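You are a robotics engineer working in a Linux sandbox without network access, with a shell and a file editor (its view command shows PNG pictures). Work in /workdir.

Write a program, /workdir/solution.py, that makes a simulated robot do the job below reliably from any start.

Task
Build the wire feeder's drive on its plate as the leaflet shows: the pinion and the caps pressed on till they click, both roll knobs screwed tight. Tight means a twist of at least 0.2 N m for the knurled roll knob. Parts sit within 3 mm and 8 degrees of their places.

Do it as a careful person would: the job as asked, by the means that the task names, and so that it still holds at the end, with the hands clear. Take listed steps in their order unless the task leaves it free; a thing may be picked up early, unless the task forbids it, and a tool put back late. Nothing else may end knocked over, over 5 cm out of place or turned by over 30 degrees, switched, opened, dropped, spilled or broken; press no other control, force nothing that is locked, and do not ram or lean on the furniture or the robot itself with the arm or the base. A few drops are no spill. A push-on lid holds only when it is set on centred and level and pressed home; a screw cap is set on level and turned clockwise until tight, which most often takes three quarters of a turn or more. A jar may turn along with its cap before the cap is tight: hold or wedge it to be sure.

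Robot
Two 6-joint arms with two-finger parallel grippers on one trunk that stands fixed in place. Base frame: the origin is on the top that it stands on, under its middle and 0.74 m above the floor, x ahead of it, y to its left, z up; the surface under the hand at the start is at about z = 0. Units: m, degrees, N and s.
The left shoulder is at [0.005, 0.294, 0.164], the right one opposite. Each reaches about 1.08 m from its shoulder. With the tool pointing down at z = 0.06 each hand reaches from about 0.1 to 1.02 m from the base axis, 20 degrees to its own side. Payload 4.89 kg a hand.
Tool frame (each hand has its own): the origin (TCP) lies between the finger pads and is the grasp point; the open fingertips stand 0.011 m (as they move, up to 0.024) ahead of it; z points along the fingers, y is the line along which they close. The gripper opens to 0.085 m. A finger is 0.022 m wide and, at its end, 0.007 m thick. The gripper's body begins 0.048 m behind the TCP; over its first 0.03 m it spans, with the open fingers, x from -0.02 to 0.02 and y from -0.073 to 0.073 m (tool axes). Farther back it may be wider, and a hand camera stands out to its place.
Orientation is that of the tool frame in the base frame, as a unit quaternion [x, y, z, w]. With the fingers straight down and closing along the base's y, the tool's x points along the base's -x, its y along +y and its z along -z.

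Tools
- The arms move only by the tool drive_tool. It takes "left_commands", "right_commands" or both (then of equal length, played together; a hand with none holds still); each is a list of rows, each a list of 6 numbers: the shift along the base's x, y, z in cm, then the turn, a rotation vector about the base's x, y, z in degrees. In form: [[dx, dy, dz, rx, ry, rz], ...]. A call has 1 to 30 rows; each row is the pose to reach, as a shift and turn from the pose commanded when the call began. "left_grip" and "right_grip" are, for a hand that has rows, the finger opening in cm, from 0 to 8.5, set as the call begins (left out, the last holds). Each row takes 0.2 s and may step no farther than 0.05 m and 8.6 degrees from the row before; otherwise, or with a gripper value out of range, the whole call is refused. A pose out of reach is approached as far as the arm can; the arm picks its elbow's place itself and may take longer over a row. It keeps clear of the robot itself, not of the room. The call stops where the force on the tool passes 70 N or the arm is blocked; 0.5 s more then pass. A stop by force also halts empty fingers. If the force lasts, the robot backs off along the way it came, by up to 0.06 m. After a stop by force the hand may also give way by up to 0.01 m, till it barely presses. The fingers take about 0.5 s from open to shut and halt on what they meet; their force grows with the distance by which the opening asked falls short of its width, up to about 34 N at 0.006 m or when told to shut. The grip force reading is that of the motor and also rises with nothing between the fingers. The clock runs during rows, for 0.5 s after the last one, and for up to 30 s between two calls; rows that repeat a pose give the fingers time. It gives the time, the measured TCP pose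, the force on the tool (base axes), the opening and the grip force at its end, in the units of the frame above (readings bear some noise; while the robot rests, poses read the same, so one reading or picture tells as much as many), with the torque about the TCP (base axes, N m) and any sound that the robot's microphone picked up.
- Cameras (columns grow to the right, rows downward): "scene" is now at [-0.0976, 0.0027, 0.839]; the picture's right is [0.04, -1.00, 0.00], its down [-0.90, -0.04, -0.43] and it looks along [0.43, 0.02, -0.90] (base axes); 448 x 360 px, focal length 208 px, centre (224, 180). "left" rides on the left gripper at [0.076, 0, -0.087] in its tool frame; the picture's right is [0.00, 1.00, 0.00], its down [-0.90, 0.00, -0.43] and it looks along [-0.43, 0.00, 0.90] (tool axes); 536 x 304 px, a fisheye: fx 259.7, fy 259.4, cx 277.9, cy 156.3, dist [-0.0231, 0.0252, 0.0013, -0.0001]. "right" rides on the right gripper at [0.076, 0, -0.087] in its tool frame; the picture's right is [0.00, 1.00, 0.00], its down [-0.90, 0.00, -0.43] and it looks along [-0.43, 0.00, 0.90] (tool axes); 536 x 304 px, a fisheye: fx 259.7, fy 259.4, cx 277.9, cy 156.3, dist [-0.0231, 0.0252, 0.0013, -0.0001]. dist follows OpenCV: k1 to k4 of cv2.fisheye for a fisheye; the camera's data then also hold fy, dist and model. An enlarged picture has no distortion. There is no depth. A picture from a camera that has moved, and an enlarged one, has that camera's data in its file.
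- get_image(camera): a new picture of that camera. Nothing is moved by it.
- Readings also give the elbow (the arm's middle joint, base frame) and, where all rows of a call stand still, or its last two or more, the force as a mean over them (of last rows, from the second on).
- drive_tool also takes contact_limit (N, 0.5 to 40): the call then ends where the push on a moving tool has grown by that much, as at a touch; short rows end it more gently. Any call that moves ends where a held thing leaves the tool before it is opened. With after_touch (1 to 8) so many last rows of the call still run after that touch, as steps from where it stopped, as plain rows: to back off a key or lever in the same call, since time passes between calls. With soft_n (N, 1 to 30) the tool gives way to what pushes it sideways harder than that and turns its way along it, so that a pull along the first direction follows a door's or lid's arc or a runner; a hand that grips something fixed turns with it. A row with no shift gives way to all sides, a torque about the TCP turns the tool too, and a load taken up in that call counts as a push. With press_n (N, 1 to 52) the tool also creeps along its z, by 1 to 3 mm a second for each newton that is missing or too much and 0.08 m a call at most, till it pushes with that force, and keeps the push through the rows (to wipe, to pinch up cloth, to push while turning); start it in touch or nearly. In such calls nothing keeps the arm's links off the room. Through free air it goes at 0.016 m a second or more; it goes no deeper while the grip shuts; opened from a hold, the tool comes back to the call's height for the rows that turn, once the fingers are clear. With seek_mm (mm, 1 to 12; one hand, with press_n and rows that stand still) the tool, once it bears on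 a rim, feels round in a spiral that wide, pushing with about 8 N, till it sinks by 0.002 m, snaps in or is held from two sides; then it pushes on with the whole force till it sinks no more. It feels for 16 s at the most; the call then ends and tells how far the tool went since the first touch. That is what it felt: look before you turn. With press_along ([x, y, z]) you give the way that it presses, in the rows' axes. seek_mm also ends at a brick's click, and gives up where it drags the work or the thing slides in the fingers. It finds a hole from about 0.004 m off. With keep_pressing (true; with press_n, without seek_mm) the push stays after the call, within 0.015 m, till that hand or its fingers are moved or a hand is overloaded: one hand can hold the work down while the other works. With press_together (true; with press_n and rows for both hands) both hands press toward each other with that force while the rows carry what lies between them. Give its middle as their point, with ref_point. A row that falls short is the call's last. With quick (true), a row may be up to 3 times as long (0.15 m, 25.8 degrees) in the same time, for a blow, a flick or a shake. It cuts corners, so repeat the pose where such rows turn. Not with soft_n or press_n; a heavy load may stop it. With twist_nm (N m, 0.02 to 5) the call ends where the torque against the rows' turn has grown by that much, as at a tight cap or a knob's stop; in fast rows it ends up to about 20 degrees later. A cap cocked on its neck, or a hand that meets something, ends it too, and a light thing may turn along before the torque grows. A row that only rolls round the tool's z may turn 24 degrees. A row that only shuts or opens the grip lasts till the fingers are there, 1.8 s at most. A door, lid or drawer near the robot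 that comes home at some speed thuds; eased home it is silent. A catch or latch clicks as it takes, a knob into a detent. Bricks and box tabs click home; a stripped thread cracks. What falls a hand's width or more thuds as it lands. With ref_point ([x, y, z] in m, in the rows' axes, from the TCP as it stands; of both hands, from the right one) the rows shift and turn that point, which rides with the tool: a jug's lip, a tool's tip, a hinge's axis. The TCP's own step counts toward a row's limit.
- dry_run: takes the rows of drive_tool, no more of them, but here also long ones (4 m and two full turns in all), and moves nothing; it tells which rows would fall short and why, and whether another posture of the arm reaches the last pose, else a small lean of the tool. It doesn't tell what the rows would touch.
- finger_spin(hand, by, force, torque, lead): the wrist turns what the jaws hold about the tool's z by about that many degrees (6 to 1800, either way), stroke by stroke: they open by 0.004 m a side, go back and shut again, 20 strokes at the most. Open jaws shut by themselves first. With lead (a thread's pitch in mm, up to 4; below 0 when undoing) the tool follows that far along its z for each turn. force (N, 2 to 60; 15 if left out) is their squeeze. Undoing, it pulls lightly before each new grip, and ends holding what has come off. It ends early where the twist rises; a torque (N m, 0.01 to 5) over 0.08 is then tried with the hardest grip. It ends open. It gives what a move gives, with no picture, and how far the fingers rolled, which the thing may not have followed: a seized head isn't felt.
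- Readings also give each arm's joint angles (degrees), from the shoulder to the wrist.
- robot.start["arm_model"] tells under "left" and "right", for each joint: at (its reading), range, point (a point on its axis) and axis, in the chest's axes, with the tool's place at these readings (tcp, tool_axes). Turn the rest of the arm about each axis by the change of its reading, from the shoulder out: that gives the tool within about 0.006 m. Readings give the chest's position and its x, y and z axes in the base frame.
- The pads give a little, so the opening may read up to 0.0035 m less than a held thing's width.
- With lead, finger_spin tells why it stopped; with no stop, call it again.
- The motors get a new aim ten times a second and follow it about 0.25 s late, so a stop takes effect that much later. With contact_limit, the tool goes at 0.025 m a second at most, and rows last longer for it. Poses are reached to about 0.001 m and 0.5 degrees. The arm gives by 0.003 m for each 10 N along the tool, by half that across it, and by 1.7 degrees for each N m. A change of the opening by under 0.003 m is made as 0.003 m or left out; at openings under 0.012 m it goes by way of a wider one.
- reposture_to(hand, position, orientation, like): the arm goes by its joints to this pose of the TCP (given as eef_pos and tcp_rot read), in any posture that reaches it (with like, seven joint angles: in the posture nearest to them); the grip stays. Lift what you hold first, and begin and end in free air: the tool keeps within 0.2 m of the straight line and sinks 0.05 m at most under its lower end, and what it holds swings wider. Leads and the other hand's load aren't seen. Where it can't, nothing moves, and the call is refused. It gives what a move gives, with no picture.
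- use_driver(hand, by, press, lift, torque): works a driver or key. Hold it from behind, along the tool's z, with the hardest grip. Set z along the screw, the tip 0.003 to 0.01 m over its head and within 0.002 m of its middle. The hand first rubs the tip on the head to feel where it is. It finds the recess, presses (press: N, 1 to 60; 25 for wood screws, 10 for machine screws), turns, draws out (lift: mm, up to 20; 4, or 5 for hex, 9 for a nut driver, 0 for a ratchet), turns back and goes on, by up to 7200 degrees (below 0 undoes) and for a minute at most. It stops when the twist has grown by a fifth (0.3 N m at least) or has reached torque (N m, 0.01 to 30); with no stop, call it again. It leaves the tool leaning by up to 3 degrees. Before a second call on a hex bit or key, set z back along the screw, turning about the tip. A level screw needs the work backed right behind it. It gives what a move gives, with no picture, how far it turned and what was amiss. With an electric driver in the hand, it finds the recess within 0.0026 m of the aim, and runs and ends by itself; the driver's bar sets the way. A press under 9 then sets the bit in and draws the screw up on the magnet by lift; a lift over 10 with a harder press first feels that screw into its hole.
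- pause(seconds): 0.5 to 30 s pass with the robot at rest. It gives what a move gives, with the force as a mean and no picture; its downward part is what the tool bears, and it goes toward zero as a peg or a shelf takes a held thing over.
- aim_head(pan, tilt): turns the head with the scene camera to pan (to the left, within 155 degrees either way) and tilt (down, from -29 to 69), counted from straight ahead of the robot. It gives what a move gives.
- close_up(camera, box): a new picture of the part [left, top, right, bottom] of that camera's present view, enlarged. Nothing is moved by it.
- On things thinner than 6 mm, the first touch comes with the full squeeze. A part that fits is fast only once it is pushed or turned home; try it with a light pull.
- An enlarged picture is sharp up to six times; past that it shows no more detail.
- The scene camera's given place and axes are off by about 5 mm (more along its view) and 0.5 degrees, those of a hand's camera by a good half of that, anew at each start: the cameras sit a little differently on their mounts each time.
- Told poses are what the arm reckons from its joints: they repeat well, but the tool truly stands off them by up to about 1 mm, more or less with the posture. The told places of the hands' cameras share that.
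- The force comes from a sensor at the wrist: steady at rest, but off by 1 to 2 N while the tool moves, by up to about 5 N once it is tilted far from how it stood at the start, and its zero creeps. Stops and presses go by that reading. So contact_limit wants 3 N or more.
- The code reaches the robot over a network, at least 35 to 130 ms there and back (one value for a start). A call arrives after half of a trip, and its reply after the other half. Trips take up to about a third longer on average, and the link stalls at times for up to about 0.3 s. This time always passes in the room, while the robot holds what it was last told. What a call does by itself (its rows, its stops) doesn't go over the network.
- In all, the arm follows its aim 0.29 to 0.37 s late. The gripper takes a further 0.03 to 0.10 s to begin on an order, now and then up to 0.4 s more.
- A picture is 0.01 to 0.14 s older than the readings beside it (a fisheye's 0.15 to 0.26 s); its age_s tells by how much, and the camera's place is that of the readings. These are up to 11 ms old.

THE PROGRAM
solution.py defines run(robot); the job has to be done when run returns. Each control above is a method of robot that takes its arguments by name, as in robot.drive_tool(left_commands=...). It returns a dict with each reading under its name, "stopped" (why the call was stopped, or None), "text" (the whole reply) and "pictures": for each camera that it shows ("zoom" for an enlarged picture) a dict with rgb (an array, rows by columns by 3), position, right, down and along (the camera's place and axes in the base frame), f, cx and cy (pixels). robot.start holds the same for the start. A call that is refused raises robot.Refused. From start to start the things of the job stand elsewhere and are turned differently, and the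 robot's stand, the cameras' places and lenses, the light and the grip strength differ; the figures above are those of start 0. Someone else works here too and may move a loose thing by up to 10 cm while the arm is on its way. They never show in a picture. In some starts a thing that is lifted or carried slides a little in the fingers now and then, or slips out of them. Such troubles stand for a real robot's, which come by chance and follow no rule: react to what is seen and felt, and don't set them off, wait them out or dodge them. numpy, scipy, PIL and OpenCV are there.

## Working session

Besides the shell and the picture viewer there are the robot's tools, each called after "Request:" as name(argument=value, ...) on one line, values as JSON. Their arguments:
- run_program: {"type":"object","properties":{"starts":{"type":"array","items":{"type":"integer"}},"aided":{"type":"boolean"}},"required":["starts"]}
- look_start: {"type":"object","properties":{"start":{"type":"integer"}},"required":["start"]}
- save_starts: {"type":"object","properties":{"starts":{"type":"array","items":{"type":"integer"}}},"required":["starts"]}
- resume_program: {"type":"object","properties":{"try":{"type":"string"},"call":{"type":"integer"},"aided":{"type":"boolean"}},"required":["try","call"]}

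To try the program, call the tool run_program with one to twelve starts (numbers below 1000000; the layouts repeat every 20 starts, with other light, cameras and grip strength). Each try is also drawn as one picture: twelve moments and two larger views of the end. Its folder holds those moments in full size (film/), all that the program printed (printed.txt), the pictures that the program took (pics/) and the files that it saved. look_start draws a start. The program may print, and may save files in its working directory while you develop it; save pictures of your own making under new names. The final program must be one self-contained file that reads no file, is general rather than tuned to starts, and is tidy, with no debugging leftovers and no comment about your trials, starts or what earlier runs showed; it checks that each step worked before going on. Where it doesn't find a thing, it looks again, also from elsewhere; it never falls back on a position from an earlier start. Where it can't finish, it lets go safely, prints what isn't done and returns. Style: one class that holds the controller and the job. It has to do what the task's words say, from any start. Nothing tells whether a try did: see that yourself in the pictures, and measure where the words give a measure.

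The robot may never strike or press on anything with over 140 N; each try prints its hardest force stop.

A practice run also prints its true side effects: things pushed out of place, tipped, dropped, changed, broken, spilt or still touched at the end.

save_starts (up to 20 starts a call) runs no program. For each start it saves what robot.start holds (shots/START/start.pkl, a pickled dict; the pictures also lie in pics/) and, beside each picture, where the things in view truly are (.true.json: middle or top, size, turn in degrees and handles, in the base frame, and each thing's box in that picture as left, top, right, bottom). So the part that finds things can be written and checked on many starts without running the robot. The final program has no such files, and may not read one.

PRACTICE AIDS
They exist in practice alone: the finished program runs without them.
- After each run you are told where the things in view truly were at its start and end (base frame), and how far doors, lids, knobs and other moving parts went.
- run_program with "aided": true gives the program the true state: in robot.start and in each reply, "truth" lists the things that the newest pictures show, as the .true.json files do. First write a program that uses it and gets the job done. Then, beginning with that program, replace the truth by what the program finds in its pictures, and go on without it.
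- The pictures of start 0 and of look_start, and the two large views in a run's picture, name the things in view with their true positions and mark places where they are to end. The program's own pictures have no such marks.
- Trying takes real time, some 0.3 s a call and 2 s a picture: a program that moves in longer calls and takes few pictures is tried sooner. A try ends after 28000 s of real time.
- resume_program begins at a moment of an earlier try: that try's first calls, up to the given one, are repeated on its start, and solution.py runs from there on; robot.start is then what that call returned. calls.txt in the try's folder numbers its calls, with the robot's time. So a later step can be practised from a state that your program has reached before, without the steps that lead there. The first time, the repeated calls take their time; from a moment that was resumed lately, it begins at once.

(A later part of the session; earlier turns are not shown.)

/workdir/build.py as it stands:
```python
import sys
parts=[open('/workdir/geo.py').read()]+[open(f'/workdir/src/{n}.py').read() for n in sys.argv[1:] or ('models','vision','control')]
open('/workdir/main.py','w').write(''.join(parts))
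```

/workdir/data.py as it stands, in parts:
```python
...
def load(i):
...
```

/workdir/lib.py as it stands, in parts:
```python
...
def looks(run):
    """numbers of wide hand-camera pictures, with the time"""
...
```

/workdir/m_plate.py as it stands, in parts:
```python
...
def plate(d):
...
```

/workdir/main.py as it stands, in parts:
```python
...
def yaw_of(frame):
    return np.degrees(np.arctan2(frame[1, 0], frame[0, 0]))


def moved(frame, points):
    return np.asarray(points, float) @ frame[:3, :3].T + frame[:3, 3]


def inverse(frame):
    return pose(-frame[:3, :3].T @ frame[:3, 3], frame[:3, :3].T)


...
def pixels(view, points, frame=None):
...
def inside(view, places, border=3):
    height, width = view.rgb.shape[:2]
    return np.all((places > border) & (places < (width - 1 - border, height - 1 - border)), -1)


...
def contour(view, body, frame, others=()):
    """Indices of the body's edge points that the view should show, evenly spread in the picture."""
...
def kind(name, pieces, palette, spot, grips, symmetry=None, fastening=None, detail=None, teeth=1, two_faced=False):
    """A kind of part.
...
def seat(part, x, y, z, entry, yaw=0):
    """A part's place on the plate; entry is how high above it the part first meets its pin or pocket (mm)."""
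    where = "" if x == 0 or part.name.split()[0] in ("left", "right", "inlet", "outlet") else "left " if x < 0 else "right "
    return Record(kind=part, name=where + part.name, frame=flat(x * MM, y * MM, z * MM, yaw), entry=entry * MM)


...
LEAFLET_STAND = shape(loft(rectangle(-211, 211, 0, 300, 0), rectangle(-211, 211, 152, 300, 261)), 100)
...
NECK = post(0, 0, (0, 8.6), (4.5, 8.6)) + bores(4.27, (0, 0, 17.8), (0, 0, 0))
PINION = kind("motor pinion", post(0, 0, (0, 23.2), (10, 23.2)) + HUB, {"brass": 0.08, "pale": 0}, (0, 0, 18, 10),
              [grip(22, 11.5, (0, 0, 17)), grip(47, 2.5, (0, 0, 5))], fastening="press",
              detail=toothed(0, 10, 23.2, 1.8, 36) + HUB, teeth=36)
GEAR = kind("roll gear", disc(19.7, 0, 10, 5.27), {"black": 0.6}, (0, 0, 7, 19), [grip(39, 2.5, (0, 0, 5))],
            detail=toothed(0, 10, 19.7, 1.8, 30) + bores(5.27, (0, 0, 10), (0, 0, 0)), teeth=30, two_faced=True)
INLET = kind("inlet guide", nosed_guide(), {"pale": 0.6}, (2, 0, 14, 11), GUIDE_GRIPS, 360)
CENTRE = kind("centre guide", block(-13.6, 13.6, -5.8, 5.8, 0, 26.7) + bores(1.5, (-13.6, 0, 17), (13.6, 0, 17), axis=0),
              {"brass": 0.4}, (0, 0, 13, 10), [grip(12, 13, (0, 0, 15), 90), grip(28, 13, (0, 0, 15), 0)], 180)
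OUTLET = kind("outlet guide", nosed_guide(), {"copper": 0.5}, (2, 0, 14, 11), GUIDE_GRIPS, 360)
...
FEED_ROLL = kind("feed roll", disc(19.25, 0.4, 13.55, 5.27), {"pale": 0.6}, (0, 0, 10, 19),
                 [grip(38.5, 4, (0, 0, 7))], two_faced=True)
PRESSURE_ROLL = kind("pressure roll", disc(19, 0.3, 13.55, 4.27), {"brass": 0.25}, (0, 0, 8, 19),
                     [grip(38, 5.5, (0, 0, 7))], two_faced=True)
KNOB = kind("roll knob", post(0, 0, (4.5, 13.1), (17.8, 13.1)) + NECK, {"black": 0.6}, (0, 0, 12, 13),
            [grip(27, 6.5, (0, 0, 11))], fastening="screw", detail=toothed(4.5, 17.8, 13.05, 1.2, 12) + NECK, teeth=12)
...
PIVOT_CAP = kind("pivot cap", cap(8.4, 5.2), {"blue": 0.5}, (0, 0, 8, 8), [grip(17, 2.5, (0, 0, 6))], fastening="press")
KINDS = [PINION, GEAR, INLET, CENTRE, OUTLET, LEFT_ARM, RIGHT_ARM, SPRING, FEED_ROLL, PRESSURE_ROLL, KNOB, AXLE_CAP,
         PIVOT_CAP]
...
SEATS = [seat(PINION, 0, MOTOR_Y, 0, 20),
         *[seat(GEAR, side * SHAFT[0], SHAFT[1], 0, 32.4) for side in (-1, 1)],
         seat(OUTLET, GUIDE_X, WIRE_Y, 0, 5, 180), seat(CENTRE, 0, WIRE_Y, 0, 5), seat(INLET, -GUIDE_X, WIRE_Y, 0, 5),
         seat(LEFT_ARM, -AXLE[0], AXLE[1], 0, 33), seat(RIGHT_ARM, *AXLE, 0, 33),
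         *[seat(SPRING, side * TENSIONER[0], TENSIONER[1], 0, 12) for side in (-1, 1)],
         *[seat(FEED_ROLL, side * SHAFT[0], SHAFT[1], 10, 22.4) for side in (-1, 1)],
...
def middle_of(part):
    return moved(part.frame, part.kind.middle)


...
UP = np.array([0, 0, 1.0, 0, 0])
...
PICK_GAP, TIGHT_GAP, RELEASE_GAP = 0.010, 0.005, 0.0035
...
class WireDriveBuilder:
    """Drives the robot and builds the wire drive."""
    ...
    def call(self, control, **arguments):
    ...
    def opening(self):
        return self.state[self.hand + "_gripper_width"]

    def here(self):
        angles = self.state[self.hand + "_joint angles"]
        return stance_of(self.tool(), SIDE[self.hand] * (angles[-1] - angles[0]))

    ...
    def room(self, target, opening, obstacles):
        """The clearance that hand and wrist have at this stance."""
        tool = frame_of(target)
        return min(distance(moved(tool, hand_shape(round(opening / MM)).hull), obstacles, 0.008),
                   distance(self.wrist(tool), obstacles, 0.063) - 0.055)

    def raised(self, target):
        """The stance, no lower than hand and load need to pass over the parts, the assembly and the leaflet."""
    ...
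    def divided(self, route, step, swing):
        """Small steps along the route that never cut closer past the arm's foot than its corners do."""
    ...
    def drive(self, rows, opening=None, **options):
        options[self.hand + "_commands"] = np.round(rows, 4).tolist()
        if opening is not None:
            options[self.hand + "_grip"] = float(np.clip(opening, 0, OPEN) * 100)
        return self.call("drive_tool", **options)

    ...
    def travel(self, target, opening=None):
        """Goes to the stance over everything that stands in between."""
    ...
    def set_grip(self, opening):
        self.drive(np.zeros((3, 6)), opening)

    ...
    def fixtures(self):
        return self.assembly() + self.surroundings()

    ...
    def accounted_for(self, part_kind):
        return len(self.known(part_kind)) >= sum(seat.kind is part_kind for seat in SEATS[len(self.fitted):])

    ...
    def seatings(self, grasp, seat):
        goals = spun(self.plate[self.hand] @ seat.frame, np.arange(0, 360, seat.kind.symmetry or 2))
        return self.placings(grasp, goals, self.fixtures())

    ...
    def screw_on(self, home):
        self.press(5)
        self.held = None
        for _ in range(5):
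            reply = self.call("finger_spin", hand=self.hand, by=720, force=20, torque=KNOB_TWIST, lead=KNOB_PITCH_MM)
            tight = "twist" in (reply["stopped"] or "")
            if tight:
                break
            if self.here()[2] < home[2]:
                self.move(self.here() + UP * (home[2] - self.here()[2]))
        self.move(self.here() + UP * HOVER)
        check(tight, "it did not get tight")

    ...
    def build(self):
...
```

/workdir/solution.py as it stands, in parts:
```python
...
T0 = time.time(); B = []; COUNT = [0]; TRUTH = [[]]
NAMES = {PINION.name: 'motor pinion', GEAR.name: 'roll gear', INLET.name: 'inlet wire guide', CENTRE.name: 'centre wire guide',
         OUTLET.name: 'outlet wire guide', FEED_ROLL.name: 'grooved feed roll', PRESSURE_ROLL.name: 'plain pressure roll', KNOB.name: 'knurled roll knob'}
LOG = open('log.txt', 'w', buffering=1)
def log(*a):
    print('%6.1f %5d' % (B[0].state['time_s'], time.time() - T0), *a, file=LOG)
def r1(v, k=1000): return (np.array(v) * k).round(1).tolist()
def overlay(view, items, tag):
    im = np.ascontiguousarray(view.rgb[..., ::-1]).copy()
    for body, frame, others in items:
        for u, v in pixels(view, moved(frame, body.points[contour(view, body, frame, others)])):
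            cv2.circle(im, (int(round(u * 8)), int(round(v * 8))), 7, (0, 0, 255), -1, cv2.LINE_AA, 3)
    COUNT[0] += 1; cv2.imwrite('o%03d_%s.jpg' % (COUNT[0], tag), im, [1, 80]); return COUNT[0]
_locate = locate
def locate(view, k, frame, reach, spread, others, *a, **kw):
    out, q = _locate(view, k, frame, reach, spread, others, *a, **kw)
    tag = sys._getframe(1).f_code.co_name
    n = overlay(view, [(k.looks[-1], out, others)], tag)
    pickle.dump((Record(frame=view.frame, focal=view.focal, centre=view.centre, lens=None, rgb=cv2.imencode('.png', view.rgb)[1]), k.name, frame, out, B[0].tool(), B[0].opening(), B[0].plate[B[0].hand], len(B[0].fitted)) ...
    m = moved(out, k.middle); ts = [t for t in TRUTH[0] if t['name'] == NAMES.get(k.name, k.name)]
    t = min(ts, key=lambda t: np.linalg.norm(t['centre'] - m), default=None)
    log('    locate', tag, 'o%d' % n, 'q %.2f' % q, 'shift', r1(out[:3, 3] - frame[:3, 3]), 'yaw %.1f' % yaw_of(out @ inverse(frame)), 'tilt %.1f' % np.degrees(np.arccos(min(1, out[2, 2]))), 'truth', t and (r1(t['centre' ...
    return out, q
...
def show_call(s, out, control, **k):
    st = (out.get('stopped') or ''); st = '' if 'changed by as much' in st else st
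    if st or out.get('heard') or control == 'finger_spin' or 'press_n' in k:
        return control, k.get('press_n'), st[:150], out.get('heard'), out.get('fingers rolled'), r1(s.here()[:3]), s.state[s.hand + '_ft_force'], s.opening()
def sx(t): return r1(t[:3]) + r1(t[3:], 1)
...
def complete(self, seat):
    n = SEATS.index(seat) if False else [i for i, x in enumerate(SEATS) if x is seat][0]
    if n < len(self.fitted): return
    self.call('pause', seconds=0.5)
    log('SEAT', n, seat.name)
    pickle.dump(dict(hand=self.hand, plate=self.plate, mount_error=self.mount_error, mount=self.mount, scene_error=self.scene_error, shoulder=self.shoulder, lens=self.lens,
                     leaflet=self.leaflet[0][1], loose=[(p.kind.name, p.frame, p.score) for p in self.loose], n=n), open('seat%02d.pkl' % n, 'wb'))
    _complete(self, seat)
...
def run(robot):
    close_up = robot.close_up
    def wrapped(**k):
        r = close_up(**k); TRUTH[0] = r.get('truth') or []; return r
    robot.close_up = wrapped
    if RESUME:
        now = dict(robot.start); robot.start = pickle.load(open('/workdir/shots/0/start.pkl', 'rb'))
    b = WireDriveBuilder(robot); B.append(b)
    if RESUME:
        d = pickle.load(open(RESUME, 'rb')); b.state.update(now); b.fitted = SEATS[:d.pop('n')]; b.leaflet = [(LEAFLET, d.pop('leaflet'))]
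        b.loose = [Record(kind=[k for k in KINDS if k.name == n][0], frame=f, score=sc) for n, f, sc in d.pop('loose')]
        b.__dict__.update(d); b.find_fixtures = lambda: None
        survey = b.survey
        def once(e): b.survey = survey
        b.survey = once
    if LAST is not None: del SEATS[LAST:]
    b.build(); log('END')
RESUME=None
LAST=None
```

```bash
cd /workdir && cat > src/trace.py <<'EOF'


# ---- development trace
import os, pickle, time, sys, traceback
T0 = time.time(); B = []; COUNT = [0]; TRUTH = [[]]
NAMES = {PINION.name: 'motor pinion', GEAR.name: 'roll gear', INLET.name: 'inlet wire guide', CENTRE.name: 'centre wire guide',
         OUTLET.name: 'outlet wire guide', FEED_ROLL.name: 'grooved feed roll', PRESSURE_ROLL.name: 'plain pressure roll', KNOB.name: 'knurled roll knob'}
LOG = open('log.txt', 'w', buffering=1)
def log(*a):
    print('%6.1f %5d' % (B[0].state['time_s'], time.time() - T0), *a, file=LOG)
def r1(v, k=1000): return (np.array(v) * k).round(1).tolist()
def overlay(view, items, tag):
    im = np.ascontiguousarray(view.rgb[..., ::-1]).copy()
    for body, frame, others, text in items:
        for u, v in pixels(view, moved(frame, body.points[contour(view, body, frame, others)])):
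            cv2.circle(im, (int(round(u * 8)), int(round(v * 8))), 7, (0, 0, 255), -1, cv2.LINE_AA, 3)
        if text: cv2.putText(im, text, tuple(int(x) for x in np.clip(pixels(view, frame[:3, 3]), -999, 9999)), 0, 0.5, (255, 0, 255))
    COUNT[0] += 1; cv2.imwrite('o%03d_%s.jpg' % (COUNT[0], tag), im, [1, 80]); return COUNT[0]
def keep(view, n, **more):
    b = B[0]
    pickle.dump(dict(view=Record(frame=view.frame, focal=view.focal, centre=view.centre, lens=None, rgb=cv2.imencode('.png', view.rgb)[1], robot=view.robot, cache={}),
                     tool=b.tool(), opening=b.opening(), plate=b.plate[b.hand], hand=b.hand, fitted=len(b.fitted), leaflet=b.leaflet and b.leaflet[0][1], truth=TRUTH[0], **more), open('v%03d.pkl' % n, 'wb'))
def tilt_of(f): return round(float(np.degrees(np.arccos(np.clip(f[2, 2], -1, 1)))), 1)
def against(k, frame):
    m = moved(frame, k.middle); ts = [t for t in TRUTH[0] if t['name'] == NAMES.get(k.name, k.name)]
    t = min(ts, key=lambda t: np.linalg.norm(t['centre'] - m), default=None)
    return t and (r1(t['centre'] - m), t['tilt'], k.symmetry and round((t['yaw'] - yaw_of(frame) + 180) % 360 - 180, 1))
def ptext(p): return p and (p.kind.name, r1(middle_of(p)), 'tilt', tilt_of(p.frame), 'score', round(float(p.score), 2), 'truth', against(p.kind, p.frame))
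_locate = locate
def locate(view, k, frame, reach, spread, others=(), *a, **kw):
    out, q = _locate(view, k, frame, reach, spread, others, *a, **kw)
    tag = sys._getframe(1).f_code.co_name
    n = overlay(view, [(k.looks[-1], out, others, '')], tag)
    keep(view, n, kind=k.name, start=frame, out=out)
    log('    locate', tag, 'o%d' % n, 'q %.2f' % q, 'shift', r1(out[:3, 3] - frame[:3, 3]), 'yaw %.1f' % yaw_of(out @ inverse(frame)), 'tilt', tilt_of(out), 'truth', against(k, out))
    return out, q
def traced(name, show):
    inner = getattr(WireDriveBuilder, name)
    def outer(self, *a, **k):
        t = time.process_time()
        try: out = inner(self, *a, **k)
        except Exception as e:
            log('  !!', name, type(e).__name__, e); raise
        text = show(self, out, *a, **k)
        if text is not None: log(' ', name, text, *(['cpu %.1f' % (time.process_time() - t)] if time.process_time() - t > 1.5 else []))
        return out
    setattr(WireDriveBuilder, name, outer)
def show_call(s, out, control, **k):
    st = (out.get('stopped') or ''); st = '' if 'changed by as much' in st else st
    if st or out.get('heard') or control == 'finger_spin' or 'press_n' in k:
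        return control, k.get('press_n'), st[:150], out.get('heard'), out.get('fingers rolled'), r1(s.here()[:3]), s.state[s.hand + '_ft_force'], s.opening()
def show_observe(s, out, view):
    items = [(p.kind.body, p.frame, (), '%s %.2f' % (p.kind.name[:6], p.score)) for p in s.loose if inside(view, pixels(view, p.frame[:3, 3]))]
    n = overlay(view, items, 'observe'); keep(view, n, astray=s.astray and s.astray.name)
    bad = [ptext(p) for p in s.loose if inside(view, pixels(view, p.frame[:3, 3])) and p.kind is not PIVOT_CAP and
           (not (t := against(p.kind, p.frame)) or np.linalg.norm(t[0]) > 8 or t[2] and abs(t[2]) % (p.kind.symmetry - 10) > 10)]
    return 'o%d' % n, len(s.loose), 'guesses', [round(float(g.score), 2) for g in out[:4]], *(['ODD', bad] if bad else [])
def sx(t): return r1(t[:3]) + r1(t[3:], 1)
for name, show in dict(call=show_call, observe=show_observe,
        calibrate=lambda s, o, p: (s.hand, r1(s.plate[s.hand][:3, 3]), round(yaw_of(s.plate[s.hand]), 2), r1(s.mount_error[s.hand][:3])),
        find_fixtures=lambda s, o: ('leaflet', r1(s.leaflet[0][1][:3, 3]), round(yaw_of(s.leaflet[0][1]), 1)),
        survey=lambda s, o, *a: (len(s.loose), [k.name for k in KINDS if not s.accounted_for(k)]),
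        look_at=lambda s, o, p, *a: (s.hand, r1(p), sx(s.here()), o is not None),
        examine=lambda s, o, *a: ptext(o) or 'none', find=lambda s, o, k: ptext(o), recover=lambda s, o, k: '',
        plan_fitting=lambda s, o, p, seat: o and (sx(o.stance), round(o.merit, 1), o.hold.width) or 'none',
        plan_moving=lambda s, o, p: o and (sx(o.stance), round(o.merit, 1), o.hold.width, o.gap) or 'none',
        spare_place=lambda s, o: (sx(o.stance), tilt_of(o.goal)),
        pick=lambda s, o, p, g: s.opening(), set_aside=lambda s, o: sx(s.here()),
        feel_down=lambda s, o, t: (r1(o), s.opening()), aim=lambda s, o, g: (sx(o), r1(s.room(o, s.held.hold.width + RELEASE_GAP, s.fixtures()))),
        insert=lambda s, o, *a: None, seated=lambda s, o, *a: o, feel_seated=lambda s, o, *a: 'ok', push=lambda s, o, *a: '', let_go=lambda s, o: '', travel=lambda s, o, *a: None,
        reaches=lambda s, o, *a: None if o else ('NO', [sx(t) for t in a])).items():
    traced(name, show)
_complete = WireDriveBuilder.complete
def complete(self, seat):
    n = [i for i, x in enumerate(SEATS) if x is seat][0]
    if n < len(self.fitted): return
    if LAST is not None and n >= LAST: raise LookupError('practice limit')
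    self.call('pause', seconds=0.5)
    log('SEAT', n, seat.name)
    pickle.dump(dict(hand=self.hand, plate=self.plate, mount_error=self.mount_error, mount=self.mount, scene_error=self.scene_error, shoulder=self.shoulder, lens=self.lens,
                     leaflet=self.leaflet[0][1], loose=[(p.kind.name, p.frame, p.score) for p in self.loose], n=n), open('seat%02d.pkl' % n, 'wb'))
    _complete(self, seat)
WireDriveBuilder.complete = complete
_insert = WireDriveBuilder.insert; STAGED = set()
def insert(self, seat):
    # practice of the recovery: the program itself opens the fingers on the way
    n = len(self.fitted)
    if n in DROPS and n not in STAGED:
        STAGED.add(n); rng = np.random.default_rng(int(abs(self.plate['left'][0, 3]) * 1e7) + n)
        ways = self.seatings(self.held, seat); a, b = self.here(), self.raised(ways[0].stance + UP * (seat.entry + 0.006))
        share = rng.uniform(*DROPS[n]); way = self.raised(self.divided([a, b], 0.005, 5)[int(share * (len(self.divided([a, b], 0.005, 5)) - 1))])
        self.travel(way); log('STAGED DROP', seat.name, round(share, 2), sx(way))
        held, self.held = self.held, None
        self.drive([[0, 0, 0, 0, 0, 0]] * 4, self.opening() + 0.012); self.set_grip(0); self.held = held; self.set_grip(0)
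    return _insert(self, seat)
WireDriveBuilder.insert = insert
def run(robot):
    close_up = robot.close_up
    def wrapped(**k):
        r = close_up(**k); TRUTH[0] = r.get('truth') or []; return r
    robot.close_up = wrapped
    if RESUME:
        now = dict(robot.start); robot.start = pickle.load(open('/workdir/shots/0/start.pkl', 'rb'))
    b = WireDriveBuilder(robot); B.append(b)
    if RESUME:
        d = pickle.load(open(RESUME, 'rb')); b.state.update(now); b.fitted = SEATS[:d.pop('n')]; b.leaflet = [(LEAFLET_STAND, d.pop('leaflet'))]
        b.loose = [Record(kind=[k for k in KINDS if k.name == n][0], frame=f, score=sc) for n, f, sc in d.pop('loose')]
        b.__dict__.update(d); b.find_fixtures = lambda: None
        survey = b.survey
        def once(e): b.survey = survey
        b.survey = once
    try: b.build()
    except Exception: log(traceback.format_exc()); raise
    log('END')
EOF
cat > mkdev.py <<'EOF'
import sys,subprocess
subprocess.run('python build.py models vision control',shell=True)
a=dict(x.split('=') for x in sys.argv[1:])
open('solution.py','w').write(open('main.py').read()+open('src/trace.py').read()+'RESUME=%r\nLAST=%s\nDROPS=%s\n'%(a.get('resume'),a.get('last'),a.get('drops','{}')))
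EOF
python mkdev.py last=2 && cd tmp && python -c "import sys; sys.path.insert(0,'..'); import solution" && cd .. && ls runs/017_start7 | head -20; cat runs/017_start7/log.txt | head -80
```

```text
calls.txt
film
film.png
log.txt
o001_pick.jpg
o002_pick.jpg
o003_aim.jpg
o004_seated.jpg
o005_pick.jpg
o006_pick.jpg
o007_aim.jpg
o008_seated.jpg
o009_pick.jpg
o010_pick.jpg
o011_aim.jpg
o012_seated.jpg
o013_pick.jpg
o014_pick.jpg
o015_pick.jpg
o016_pick.jpg
  22.2    25   calibrate ('left', [318.3, -1.1, 66.0], np.float64(-89.78), [0.5, -1.1, -0.1])
  41.2    47   calibrate ('right', [317.5, 0.3, 65.4], np.float64(-89.85), [-2.2, 2.1, -3.5])
  56.0    69   look_at ('left', [200.0, 320.0, 0.0], [232.4, 297.9, 177.8, -35.4, -27.8], 18, 299)
  62.1    76   look_at ('right', [200.0, -340.0, 0.0], [234.0, -320.1, 177.0, 30.0, -27.7], 20, 199)
  62.1    76   survey (20, True)
  63.7    77 SEAT 0 motor pinion
  70.3    85   look_at ('left', [203.2, 65.3, 10.8], [199.5, 76.1, 180.6, -67.9, -12.3], 20, 0)
  70.3    87   plan_fitting (([203.1, 64.6, 35.8, -10.0, 0.0], 8.0, 0.022), np.float64(0.76))
  75.6    91     locate pick o1 q 0.90 shift [0.1, 0.5, 0.0] yaw 2.6 tilt 0.0 truth ([-0.2, 0.9, 0.2], 0)
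  80.3    94   feel_down (-0.5, 0.0316)
  81.8    97     locate pick o2 q 0.83 shift [-0.7, -1.4, -0.0] yaw 0.5 tilt 0.0 truth ([0.5, 1.3, 0.2], 0)
  83.3    98   pick 0.0211
  88.5   105     locate aim o3 q 0.69 shift [0.1, 0.1, 1.6] yaw -0.4 tilt 0.2 truth ([1.4, 0.5, -1.6], 0)
  88.5   105   aim ([268.9, -0.9, 100.6, -50.8, -0.1], 6.8)
  93.6   109   feel_down (20.0, 0.0211)
  95.9   112   call ('drive_tool', 10, '', None, None, [268.5, -0.6, 104.1], [-4.5, 4.9, 4.5], 0.0211)
  98.3   115   call ('drive_tool', 30, '', 'snap', None, [268.7, -1.1, 101.0], [-5.4, 7.2, 26.4], 0.0211)
 103.2   120     locate seated o4 q 0.94 shift [-0.0, 0.1, 0.5] yaw 0.2 tilt 0.4 truth ([0.1, 1.1, -0.4], 0)
 103.2   120   seated True
 104.4   121 SEAT 1 left roll gear
 106.8   125   look_at ('left', [327.1, 138.6, 5.0], [320.0, 147.3, 181.8, -46.1, -11.7], 19, 0)
 106.8   128   plan_fitting (([328.9, 138.5, 25.3, -80.0, 0.0], 4.0, 0.039), np.float64(0.55))
 112.1   132     locate pick o5 q 0.88 shift [-0.7, -1.3, -0.0] yaw 3.2 tilt 0.0 truth ([0.8, 0.8, 0.0], 0)
 116.7   136   feel_down (-1.3, 0.0493)
 119.0   141     locate pick o6 q 0.89 shift [-0.4, 0.4, -0.0] yaw 0.2 tilt 0.0 truth ([0.1, 0.5, 0.0], 0)
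 120.5   143   pick 0.0384
 125.2   152     locate aim o7 q 0.95 shift [0.3, -0.0, 0.0] yaw -0.3 tilt 0.4 truth ([0.4, 0.6, 0.4], 0)
 125.2   152   aim ([289.9, 36.4, 91.0, -92.7, 0.5], 2.5)
 132.6   163   feel_down (0.2, 0.0384)
 137.5   169     locate seated o8 q 0.89 shift [0.0, -0.1, 0.2] yaw 0.4 tilt 0.3 truth ([0.2, 1.3, -0.1], 0)
 137.5   169   seated True
 138.7   170 SEAT 2 right roll gear
 145.7   177   look_at ('right', [308.9, -162.8, 5.0], [301.1, -170.7, 180.3, 45.9, -12.0], 18, 0)
 145.7   180   plan_fitting (([307.9, -163.8, 25.3, 40.0, 0.0], 4.0, 0.039), np.float64(0.9))
 150.1   183     locate pick o9 q 0.80 shift [-0.0, -0.2, -0.1] yaw 2.1 tilt 0.0 truth ([1.2, -0.0, 0.1], 0)
 154.8   187   feel_down (-0.7, 0.0493)
 156.3   190     locate pick o10 q 0.73 shift [-0.6, 0.5, -0.0] yaw 0.3 tilt 0.0 truth ([1.8, 0.4, 0.1], 0)
 157.8   191   pick 0.0384
 163.2   200     locate aim o11 q 0.66 shift [-0.0, -0.0, -0.4] yaw 0.0 tilt 0.6 truth ([1.2, 0.6, 0.5], 0)
 163.2   200   aim ([289.8, -37.4, 91.0, 88.2, 0.6], 2.2)
 170.5   209   feel_down (0.4, 0.0384)
 175.0   214     locate seated o12 q 0.62 shift [-0.1, 0.0, 0.1] yaw -0.2 tilt 0.2 truth ([1.1, -0.4, 0.6], 0)
 175.0   214   seated True
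 176.2   214 SEAT 3 outlet guide
 179.1   218   look_at ('right', [176.1, -263.8, 12.9], [199.7, -232.2, 176.6, 53.3, -27.8], 17, 0)
 179.1   218   plan_fitting (None, np.float64(0.74))
 179.1   218   plan_moving (([167.4, -246.2, 38.8, 109.0, -28.0], 8.0),)
 183.2   222     locate pick o13 q 0.92 shift [1.1, -0.6, -0.0] yaw -0.8 tilt 0.0 truth ([-0.0, 0.7, 0.1], 0)
 187.9   224   feel_down (-1.4, 0.0264)
 189.5   227     locate pick o14 q 0.62 shift [-1.5, -1.6, -0.0] yaw -13.6 tilt 0.0 truth ([1.0, 0.3, 0.1], 0)
 191.0   228   pick 0.0161
 199.2   239   feel_down (3.0, 0.0161)
 201.9   241   set_aside [146.9, -112.5, 83.2, 53.7, -28.0]
 204.6   245   look_at ('right', [132.6, -128.9, 12.9], [130.5, -138.9, 180.5, 76.1, -12.1], 17, 0)
 204.6   246   plan_fitting (([139.0, -123.4, 36.5, 54.0, 0.0], 8.0, 0.016), np.float64(0.66))
 207.5   249     locate pick o15 q 0.91 shift [-0.6, -0.0, -0.0] yaw -0.8 tilt 0.0 truth ([1.2, 0.6, 0.1], 0)
 212.2   253   feel_down (-1.1, 0.0264)
 213.8   257     locate pick o16 q 0.76 shift [-0.8, 1.1, -0.0] yaw 0.8 tilt 0.0 truth ([0.9, -0.4, 0.1], 0)
 215.2   259   pick 0.0161
 224.6   271     locate aim o17 q 0.49 shift [0.8, 0.1, -1.4] yaw 6.1 tilt 0.3 truth ([-1.1, -0.1, 1.7], 0)
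 224.6   271   aim ([307.2, -79.3, 103.2, -97.0, 0.2], 8.0)
 229.8   277   feel_down (4.2, 0.0161)
 232.2   280   call ('drive_tool', 10, '', None, None, [307.4, -79.7, 107.4], [-2.3, -2.0, 10.4], 0.0161)
 234.6   285     locate aim o18 q 0.48 shift [0.6, 0.0, -0.6] yaw 3.6 tilt 0.4 truth ([-1.1, -0.8, 2.2], 1)
 234.6   285   aim ([306.4, -79.1, 103.6, -100.5, 0.3], 8.0)
 239.8   292   feel_down (3.6, 0.0161)
 242.1   295   call ('drive_tool', 10, '', None, None, [307.1, -79.3, 107.1], [-1.8, -1.6, 8.0], 0.0161)
 244.5   299     locate aim o19 q 0.49 shift [-0.0, 0.0, 0.2] yaw 0.1 tilt 0.0 truth ([-0.5, 0.1, 1.4], 0)
 244.5   299   aim ([306.8, -79.2, 103.6, -100.7, 0.2], 8.0)
 247.5   303   feel_down (3.7, 0.0161)
 264.9   323   call ('drive_tool', 10, '', None, None, [308.8, -80.0, 107.4], [-2.5, 2.1, 5.4], 0.0161)
 266.0   325   !! insert it does not go on to its place
 278.5   337   feel_down (1.4, 0.0161)
 281.4   340   set_aside [147.6, -85.3, 81.6, 48.9, 0.3]
 282.9   341   let_go 
 285.6   344   look_at ('right', [142.3, -90.1, 12.9], [139.8, -100.5, 180.7, 76.0, -11.9], 17, 0)
 285.6   345   plan_fitting (([147.5, -84.6, 36.5, 49.0, 0.0], 8.0, 0.016), np.float64(0.64))
 288.5   348     locate pick o20 q 0.87 shift [-0.4, -0.3, -0.0] yaw 0.1 tilt 0.0 truth ([0.9, 0.7, 0.1], 0)
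 293.2   352   feel_down (-1.6, 0.026)
 294.8   356     locate pick o21 q 0.75 shift [-0.6, 0.4, -0.0] yaw -0.2 tilt 0.0 truth ([1.5, 0.2, 0.1], 0)
```

```bash
cd /workdir && python mkdev.py last=6
```

```text
(no output)
```

Request:
run_program(starts=[3,7,12,13], aided=true)

```text
start 3: the program ran to its end; ended at 396 s after 235 calls; force stops 0; side effects: none; picture: runs/018_start3/film.png
truly, at the start (base frame, m): centre wire guide middle [0.206, -0.108, 0.014], turned -86.0 degrees; inlet wire guide middle [0.144, 0.212, 0.013], turned -91.0 degrees; outlet wire guide middle [0.167, -0.187, 0.013], turned -74.0 degrees; roll gear middle [0.34, 0.122, 0.005], turned -109.0 degrees; grooved feed roll middle [0.338, 0.257, 0.007], turned -108.0 degrees; plain pressure roll middle [0.201, 0.308, 0.007], turned -68.0 degrees; left pressure arm middle [0.428, 0.209, 0.017], turned -89.0 degrees; spring tensioner middle [0.456, 0.404, 0.012], turned -89.0 degrees; roll gear middle [0.323, -0.207, 0.005], turned -66.0 degrees; grooved feed roll middle [0.422, -0.133, 0.007], turned -98.0 degrees; plain pressure roll middle [0.21, -0.349, 0.007], turned -104.0 degrees; right pressure arm middle [0.433, -0.235, 0.017], turned -86.0 degrees; spring tensioner middle [0.376, -0.374, 0.012], turned -114.0 degrees; motor pinion middle [0.199, 0.123, 0.011], turned -110.0 degrees; knurled roll knob middle [0.345, 0.314, 0.009], turned -82.0 degrees; axle cap middle [0.287, 0.351, 0.007], turned -112.0 degrees
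truly, at the end (base frame, m): centre wire guide middle [0.31, 0.0, 0.08], turned -90.0 degrees; inlet wire guide middle [0.31, 0.073, 0.079], turned -90.0 degrees; outlet wire guide middle [0.31, -0.072, 0.079], turned 90.0 degrees; roll gear middle [0.29, 0.037, 0.071], turned -110.0 degrees; grooved feed roll middle [0.338, 0.257, 0.007], turned -108.0 degrees; left pressure arm middle [0.428, 0.209, 0.017], turned -89.0 degrees; spring tensioner middle [0.456, 0.404, 0.012], turned -89.0 degrees; roll gear middle [0.29, -0.038, 0.071], turned 5.0 degrees; grooved feed roll middle [0.422, -0.133, 0.007], turned -98.0 degrees; plain pressure roll middle [0.21, -0.349, 0.007], turned -104.0 degrees; right pressure arm middle [0.433, -0.235, 0.017], turned -86.0 degrees; spring tensioner middle [0.376, -0.374, 0.012], turned -114.0 degrees; motor pinion middle [0.268, 0.0, 0.077], turned -118.0 degrees; knurled roll knob middle [0.345, 0.314, 0.009], turned -82.0 degrees; axle cap middle [0.287, 0.351, 0.007], turned -112.0 degrees; knurled roll knob middle [0.247, -0.284, 0.009], turned -61.0 degrees
inlet guide: the fingers cannot get at it
Stopped: practice limit
Not done: left pressure arm, right pressure arm, left spring tensioner, right spring tensioner, left feed roll, right feed roll, left pressure roll, right pressure roll, left roll knob, right roll knob, left axle cap, right axle cap, left pivot cap, right pivot cap

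start 7: the program ran to its end; ended at 336 s after 207 calls; force stops 0; side effects: none; picture: runs/018_start7/film.png
truly, at the start (base frame, m): centre wire guide middle [0.237, -0.164, 0.014], turned -61.0 degrees; inlet wire guide middle [0.18, 0.159, 0.013], turned -83.0 degrees; outlet wire guide middle [0.177, -0.263, 0.013], turned -52.0 degrees; roll gear middle [0.329, 0.138, 0.005], turned -93.0 degrees; grooved feed roll middle [0.345, 0.228, 0.007], turned -91.0 degrees; plain pressure roll middle [0.35, 0.335, 0.007], turned -82.0 degrees; left pressure arm middle [0.411, 0.224, 0.017], turned -88.0 degrees; spring tensioner middle [0.432, 0.377, 0.012], turned -71.0 degrees; roll gear middle [0.309, -0.164, 0.005], turned -82.0 degrees; grooved feed roll middle [0.446, -0.123, 0.007], turned -122.0 degrees; plain pressure roll middle [0.355, -0.315, 0.007], turned -97.0 degrees; right pressure arm middle [0.423, -0.221, 0.017], turned -96.0 degrees; spring tensioner middle [0.431, -0.407, 0.012], turned -89.0 degrees; motor pinion middle [0.203, 0.066, 0.011], turned -118.0 degrees; knurled roll knob middle [0.156, 0.325, 0.009], turned -79.0 degrees; axle cap middle [0.293, 0.197, 0.007], turned -67.0 degrees
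truly, at the end (base frame, m): centre wire guide middle [0.31, 0.0, 0.08], turned 91.0 degrees; inlet wire guide middle [0.31, 0.072, 0.079], turned -90.0 degrees; outlet wire guide middle [0.31, -0.072, 0.079], turned 90.0 degrees; roll gear middle [0.29, 0.038, 0.071], turned -102.0 degrees; grooved feed roll middle [0.345, 0.228, 0.007], turned -91.0 degrees; plain pressure roll middle [0.35, 0.335, 0.007], turned -82.0 degrees; left pressure arm middle [0.411, 0.224, 0.017], turned -88.0 degrees; spring tensioner middle [0.432, 0.377, 0.012], turned -71.0 degrees; roll gear middle [0.29, -0.038, 0.071], turned -32.0 degrees; grooved feed roll middle [0.446, -0.123, 0.007], turned -122.0 degrees; plain pressure roll middle [0.355, -0.315, 0.007], turned -97.0 degrees; right pressure arm middle [0.423, -0.221, 0.017], turned -96.0 degrees; spring tensioner middle [0.431, -0.407, 0.012], turned -89.0 degrees; motor pinion middle [0.268, 0.0, 0.077], turned -145.0 degrees; knurled roll knob middle [0.156, 0.325, 0.009], turned -79.0 degrees; axle cap middle [0.293, 0.197, 0.007], turned -67.0 degrees
Stopped: practice limit
Not done: left pressure arm, right pressure arm, left spring tensioner, right spring tensioner, left feed roll, right feed roll, left pressure roll, right pressure roll, left roll knob, right roll knob, left axle cap, right axle cap, left pivot cap, right pivot cap

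start 12: the program ran to its end; ended at 313 s after 201 calls; force stops 0; side effects: none; picture: runs/018_start12/film.png
truly, at the start (base frame, m): centre wire guide middle [0.235, -0.15, 0.014], turned -68.0 degrees; inlet wire guide middle [0.218, 0.225, 0.013], turned -104.0 degrees; outlet wire guide middle [0.169, -0.137, 0.013], turned -116.0 degrees; roll gear middle [0.421, 0.068, 0.005], turned -55.0 degrees; grooved feed roll middle [0.322, 0.265, 0.007], turned -105.0 degrees; plain pressure roll middle [0.362, 0.338, 0.007], turned -79.0 degrees; left pressure arm middle [0.49, 0.211, 0.017], turned -101.0 degrees; spring tensioner middle [0.478, 0.332, 0.012], turned -115.0 degrees; roll gear middle [0.346, -0.158, 0.005], turned -114.0 degrees; grooved feed roll middle [0.314, -0.227, 0.007], turned -88.0 degrees; plain pressure roll middle [0.361, -0.304, 0.007], turned -108.0 degrees; right pressure arm middle [0.427, -0.153, 0.017], turned -92.0 degrees; spring tensioner middle [0.443, -0.381, 0.012], turned -125.0 degrees; motor pinion middle [0.183, 0.102, 0.011], turned -61.0 degrees; knurled roll knob middle [0.131, 0.182, 0.009], turned -76.0 degrees; axle cap middle [0.383, 0.251, 0.007], turned -102.0 degrees
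truly, at the end (base frame, m): centre wire guide middle [0.31, 0.0, 0.08], turned -90.0 degrees; inlet wire guide middle [0.31, 0.072, 0.079], turned -89.0 degrees; outlet wire guide middle [0.31, -0.073, 0.079], turned 90.0 degrees; roll gear middle [0.29, 0.038, 0.071], turned -144.0 degrees; grooved feed roll middle [0.322, 0.265, 0.007], turned -105.0 degrees; plain pressure roll middle [0.362, 0.338, 0.007], turned -79.0 degrees; left pressure arm middle [0.49, 0.211, 0.017], turned -101.0 degrees; spring tensioner middle [0.478, 0.332, 0.012], turned -115.0 degrees; roll gear middle [0.29, -0.038, 0.071], turned -76.0 degrees; grooved feed roll middle [0.314, -0.227, 0.007], turned -88.0 degrees; plain pressure roll middle [0.361, -0.304, 0.007], turned -108.0 degrees; right pressure arm middle [0.427, -0.153, 0.017], turned -92.0 degrees; spring tensioner middle [0.443, -0.381, 0.012], turned -125.0 degrees; motor pinion middle [0.268, 0.0, 0.077], turned -59.0 degrees; knurled roll knob middle [0.131, 0.182, 0.009], turned -76.0 degrees; axle cap middle [0.383, 0.251, 0.007], turned -102.0 degrees
Stopped: practice limit
Not done: left pressure arm, right pressure arm, left spring tensioner, right spring tensioner, left feed roll, right feed roll, left pressure roll, right pressure roll, left roll knob, right roll knob, left axle cap, right axle cap, left pivot cap, right pivot cap

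start 13: the program ran to its end; ended at 328 s after 196 calls; force stops 0; side effects: none; picture: runs/018_start13/film.png
truly, at the start (base frame, m): centre wire guide middle [0.294, -0.177, 0.014], turned -55.0 degrees; inlet wire guide middle [0.171, 0.211, 0.013], turned -73.0 degrees; outlet wire guide middle [0.271, -0.236, 0.013], turned -97.0 degrees; roll gear middle [0.346, 0.178, 0.005], turned -98.0 degrees; grooved feed roll middle [0.349, 0.236, 0.007], turned -92.0 degrees; plain pressure roll middle [0.318, 0.315, 0.007], turned -101.0 degrees; left pressure arm middle [0.477, 0.19, 0.017], turned -99.0 degrees; spring tensioner middle [0.448, 0.388, 0.012], turned -84.0 degrees; roll gear middle [0.208, -0.049, 0.005], turned -83.0 degrees; grooved feed roll middle [0.32, -0.273, 0.007], turned -94.0 degrees; plain pressure roll middle [0.337, -0.336, 0.007], turned -112.0 degrees; right pressure arm middle [0.46, -0.24, 0.017], turned -72.0 degrees; spring tensioner middle [0.486, -0.332, 0.012], turned -109.0 degrees; motor pinion middle [0.13, 0.088, 0.011], turned -99.0 degrees; knurled roll knob middle [0.254, 0.32, 0.009], turned -95.0 degrees; axle cap middle [0.49, 0.296, 0.007], turned -97.0 degrees
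truly, at the end (base frame, m): centre wire guide middle [0.31, 0.0, 0.08], turned 90.0 degrees; inlet wire guide middle [0.31, 0.072, 0.079], turned -90.0 degrees; outlet wire guide middle [0.31, -0.072, 0.079], turned 90.0 degrees; roll gear middle [0.29, -0.038, 0.071], turned -134.0 degrees; grooved feed roll middle [0.349, 0.236, 0.007], turned -92.0 degrees; plain pressure roll middle [0.318, 0.315, 0.007], turned -101.0 degrees; left pressure arm middle [0.477, 0.19, 0.017], turned -99.0 degrees; spring tensioner middle [0.448, 0.388, 0.012], turned -84.0 degrees; roll gear middle [0.29, 0.038, 0.071], turned -171.0 degrees; grooved feed roll middle [0.32, -0.273, 0.007], turned -94.0 degrees; plain pressure roll middle [0.337, -0.336, 0.007], turned -112.0 degrees; right pressure arm middle [0.46, -0.24, 0.017], turned -72.0 degrees; spring tensioner middle [0.486, -0.332, 0.012], turned -109.0 degrees; motor pinion middle [0.268, 0.0, 0.077], turned -95.0 degrees; knurled roll knob middle [0.254, 0.32, 0.009], turned -95.0 degrees; axle cap middle [0.49, 0.296, 0.007], turned -97.0 degrees
Stopped: practice limit
Not done: left pressure arm, right pressure arm, left spring tensioner, right spring tensioner, left feed roll, right feed roll, left pressure roll, right pressure roll, left roll knob, right roll knob, left axle cap, right axle cap, left pivot cap, right pivot cap
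```

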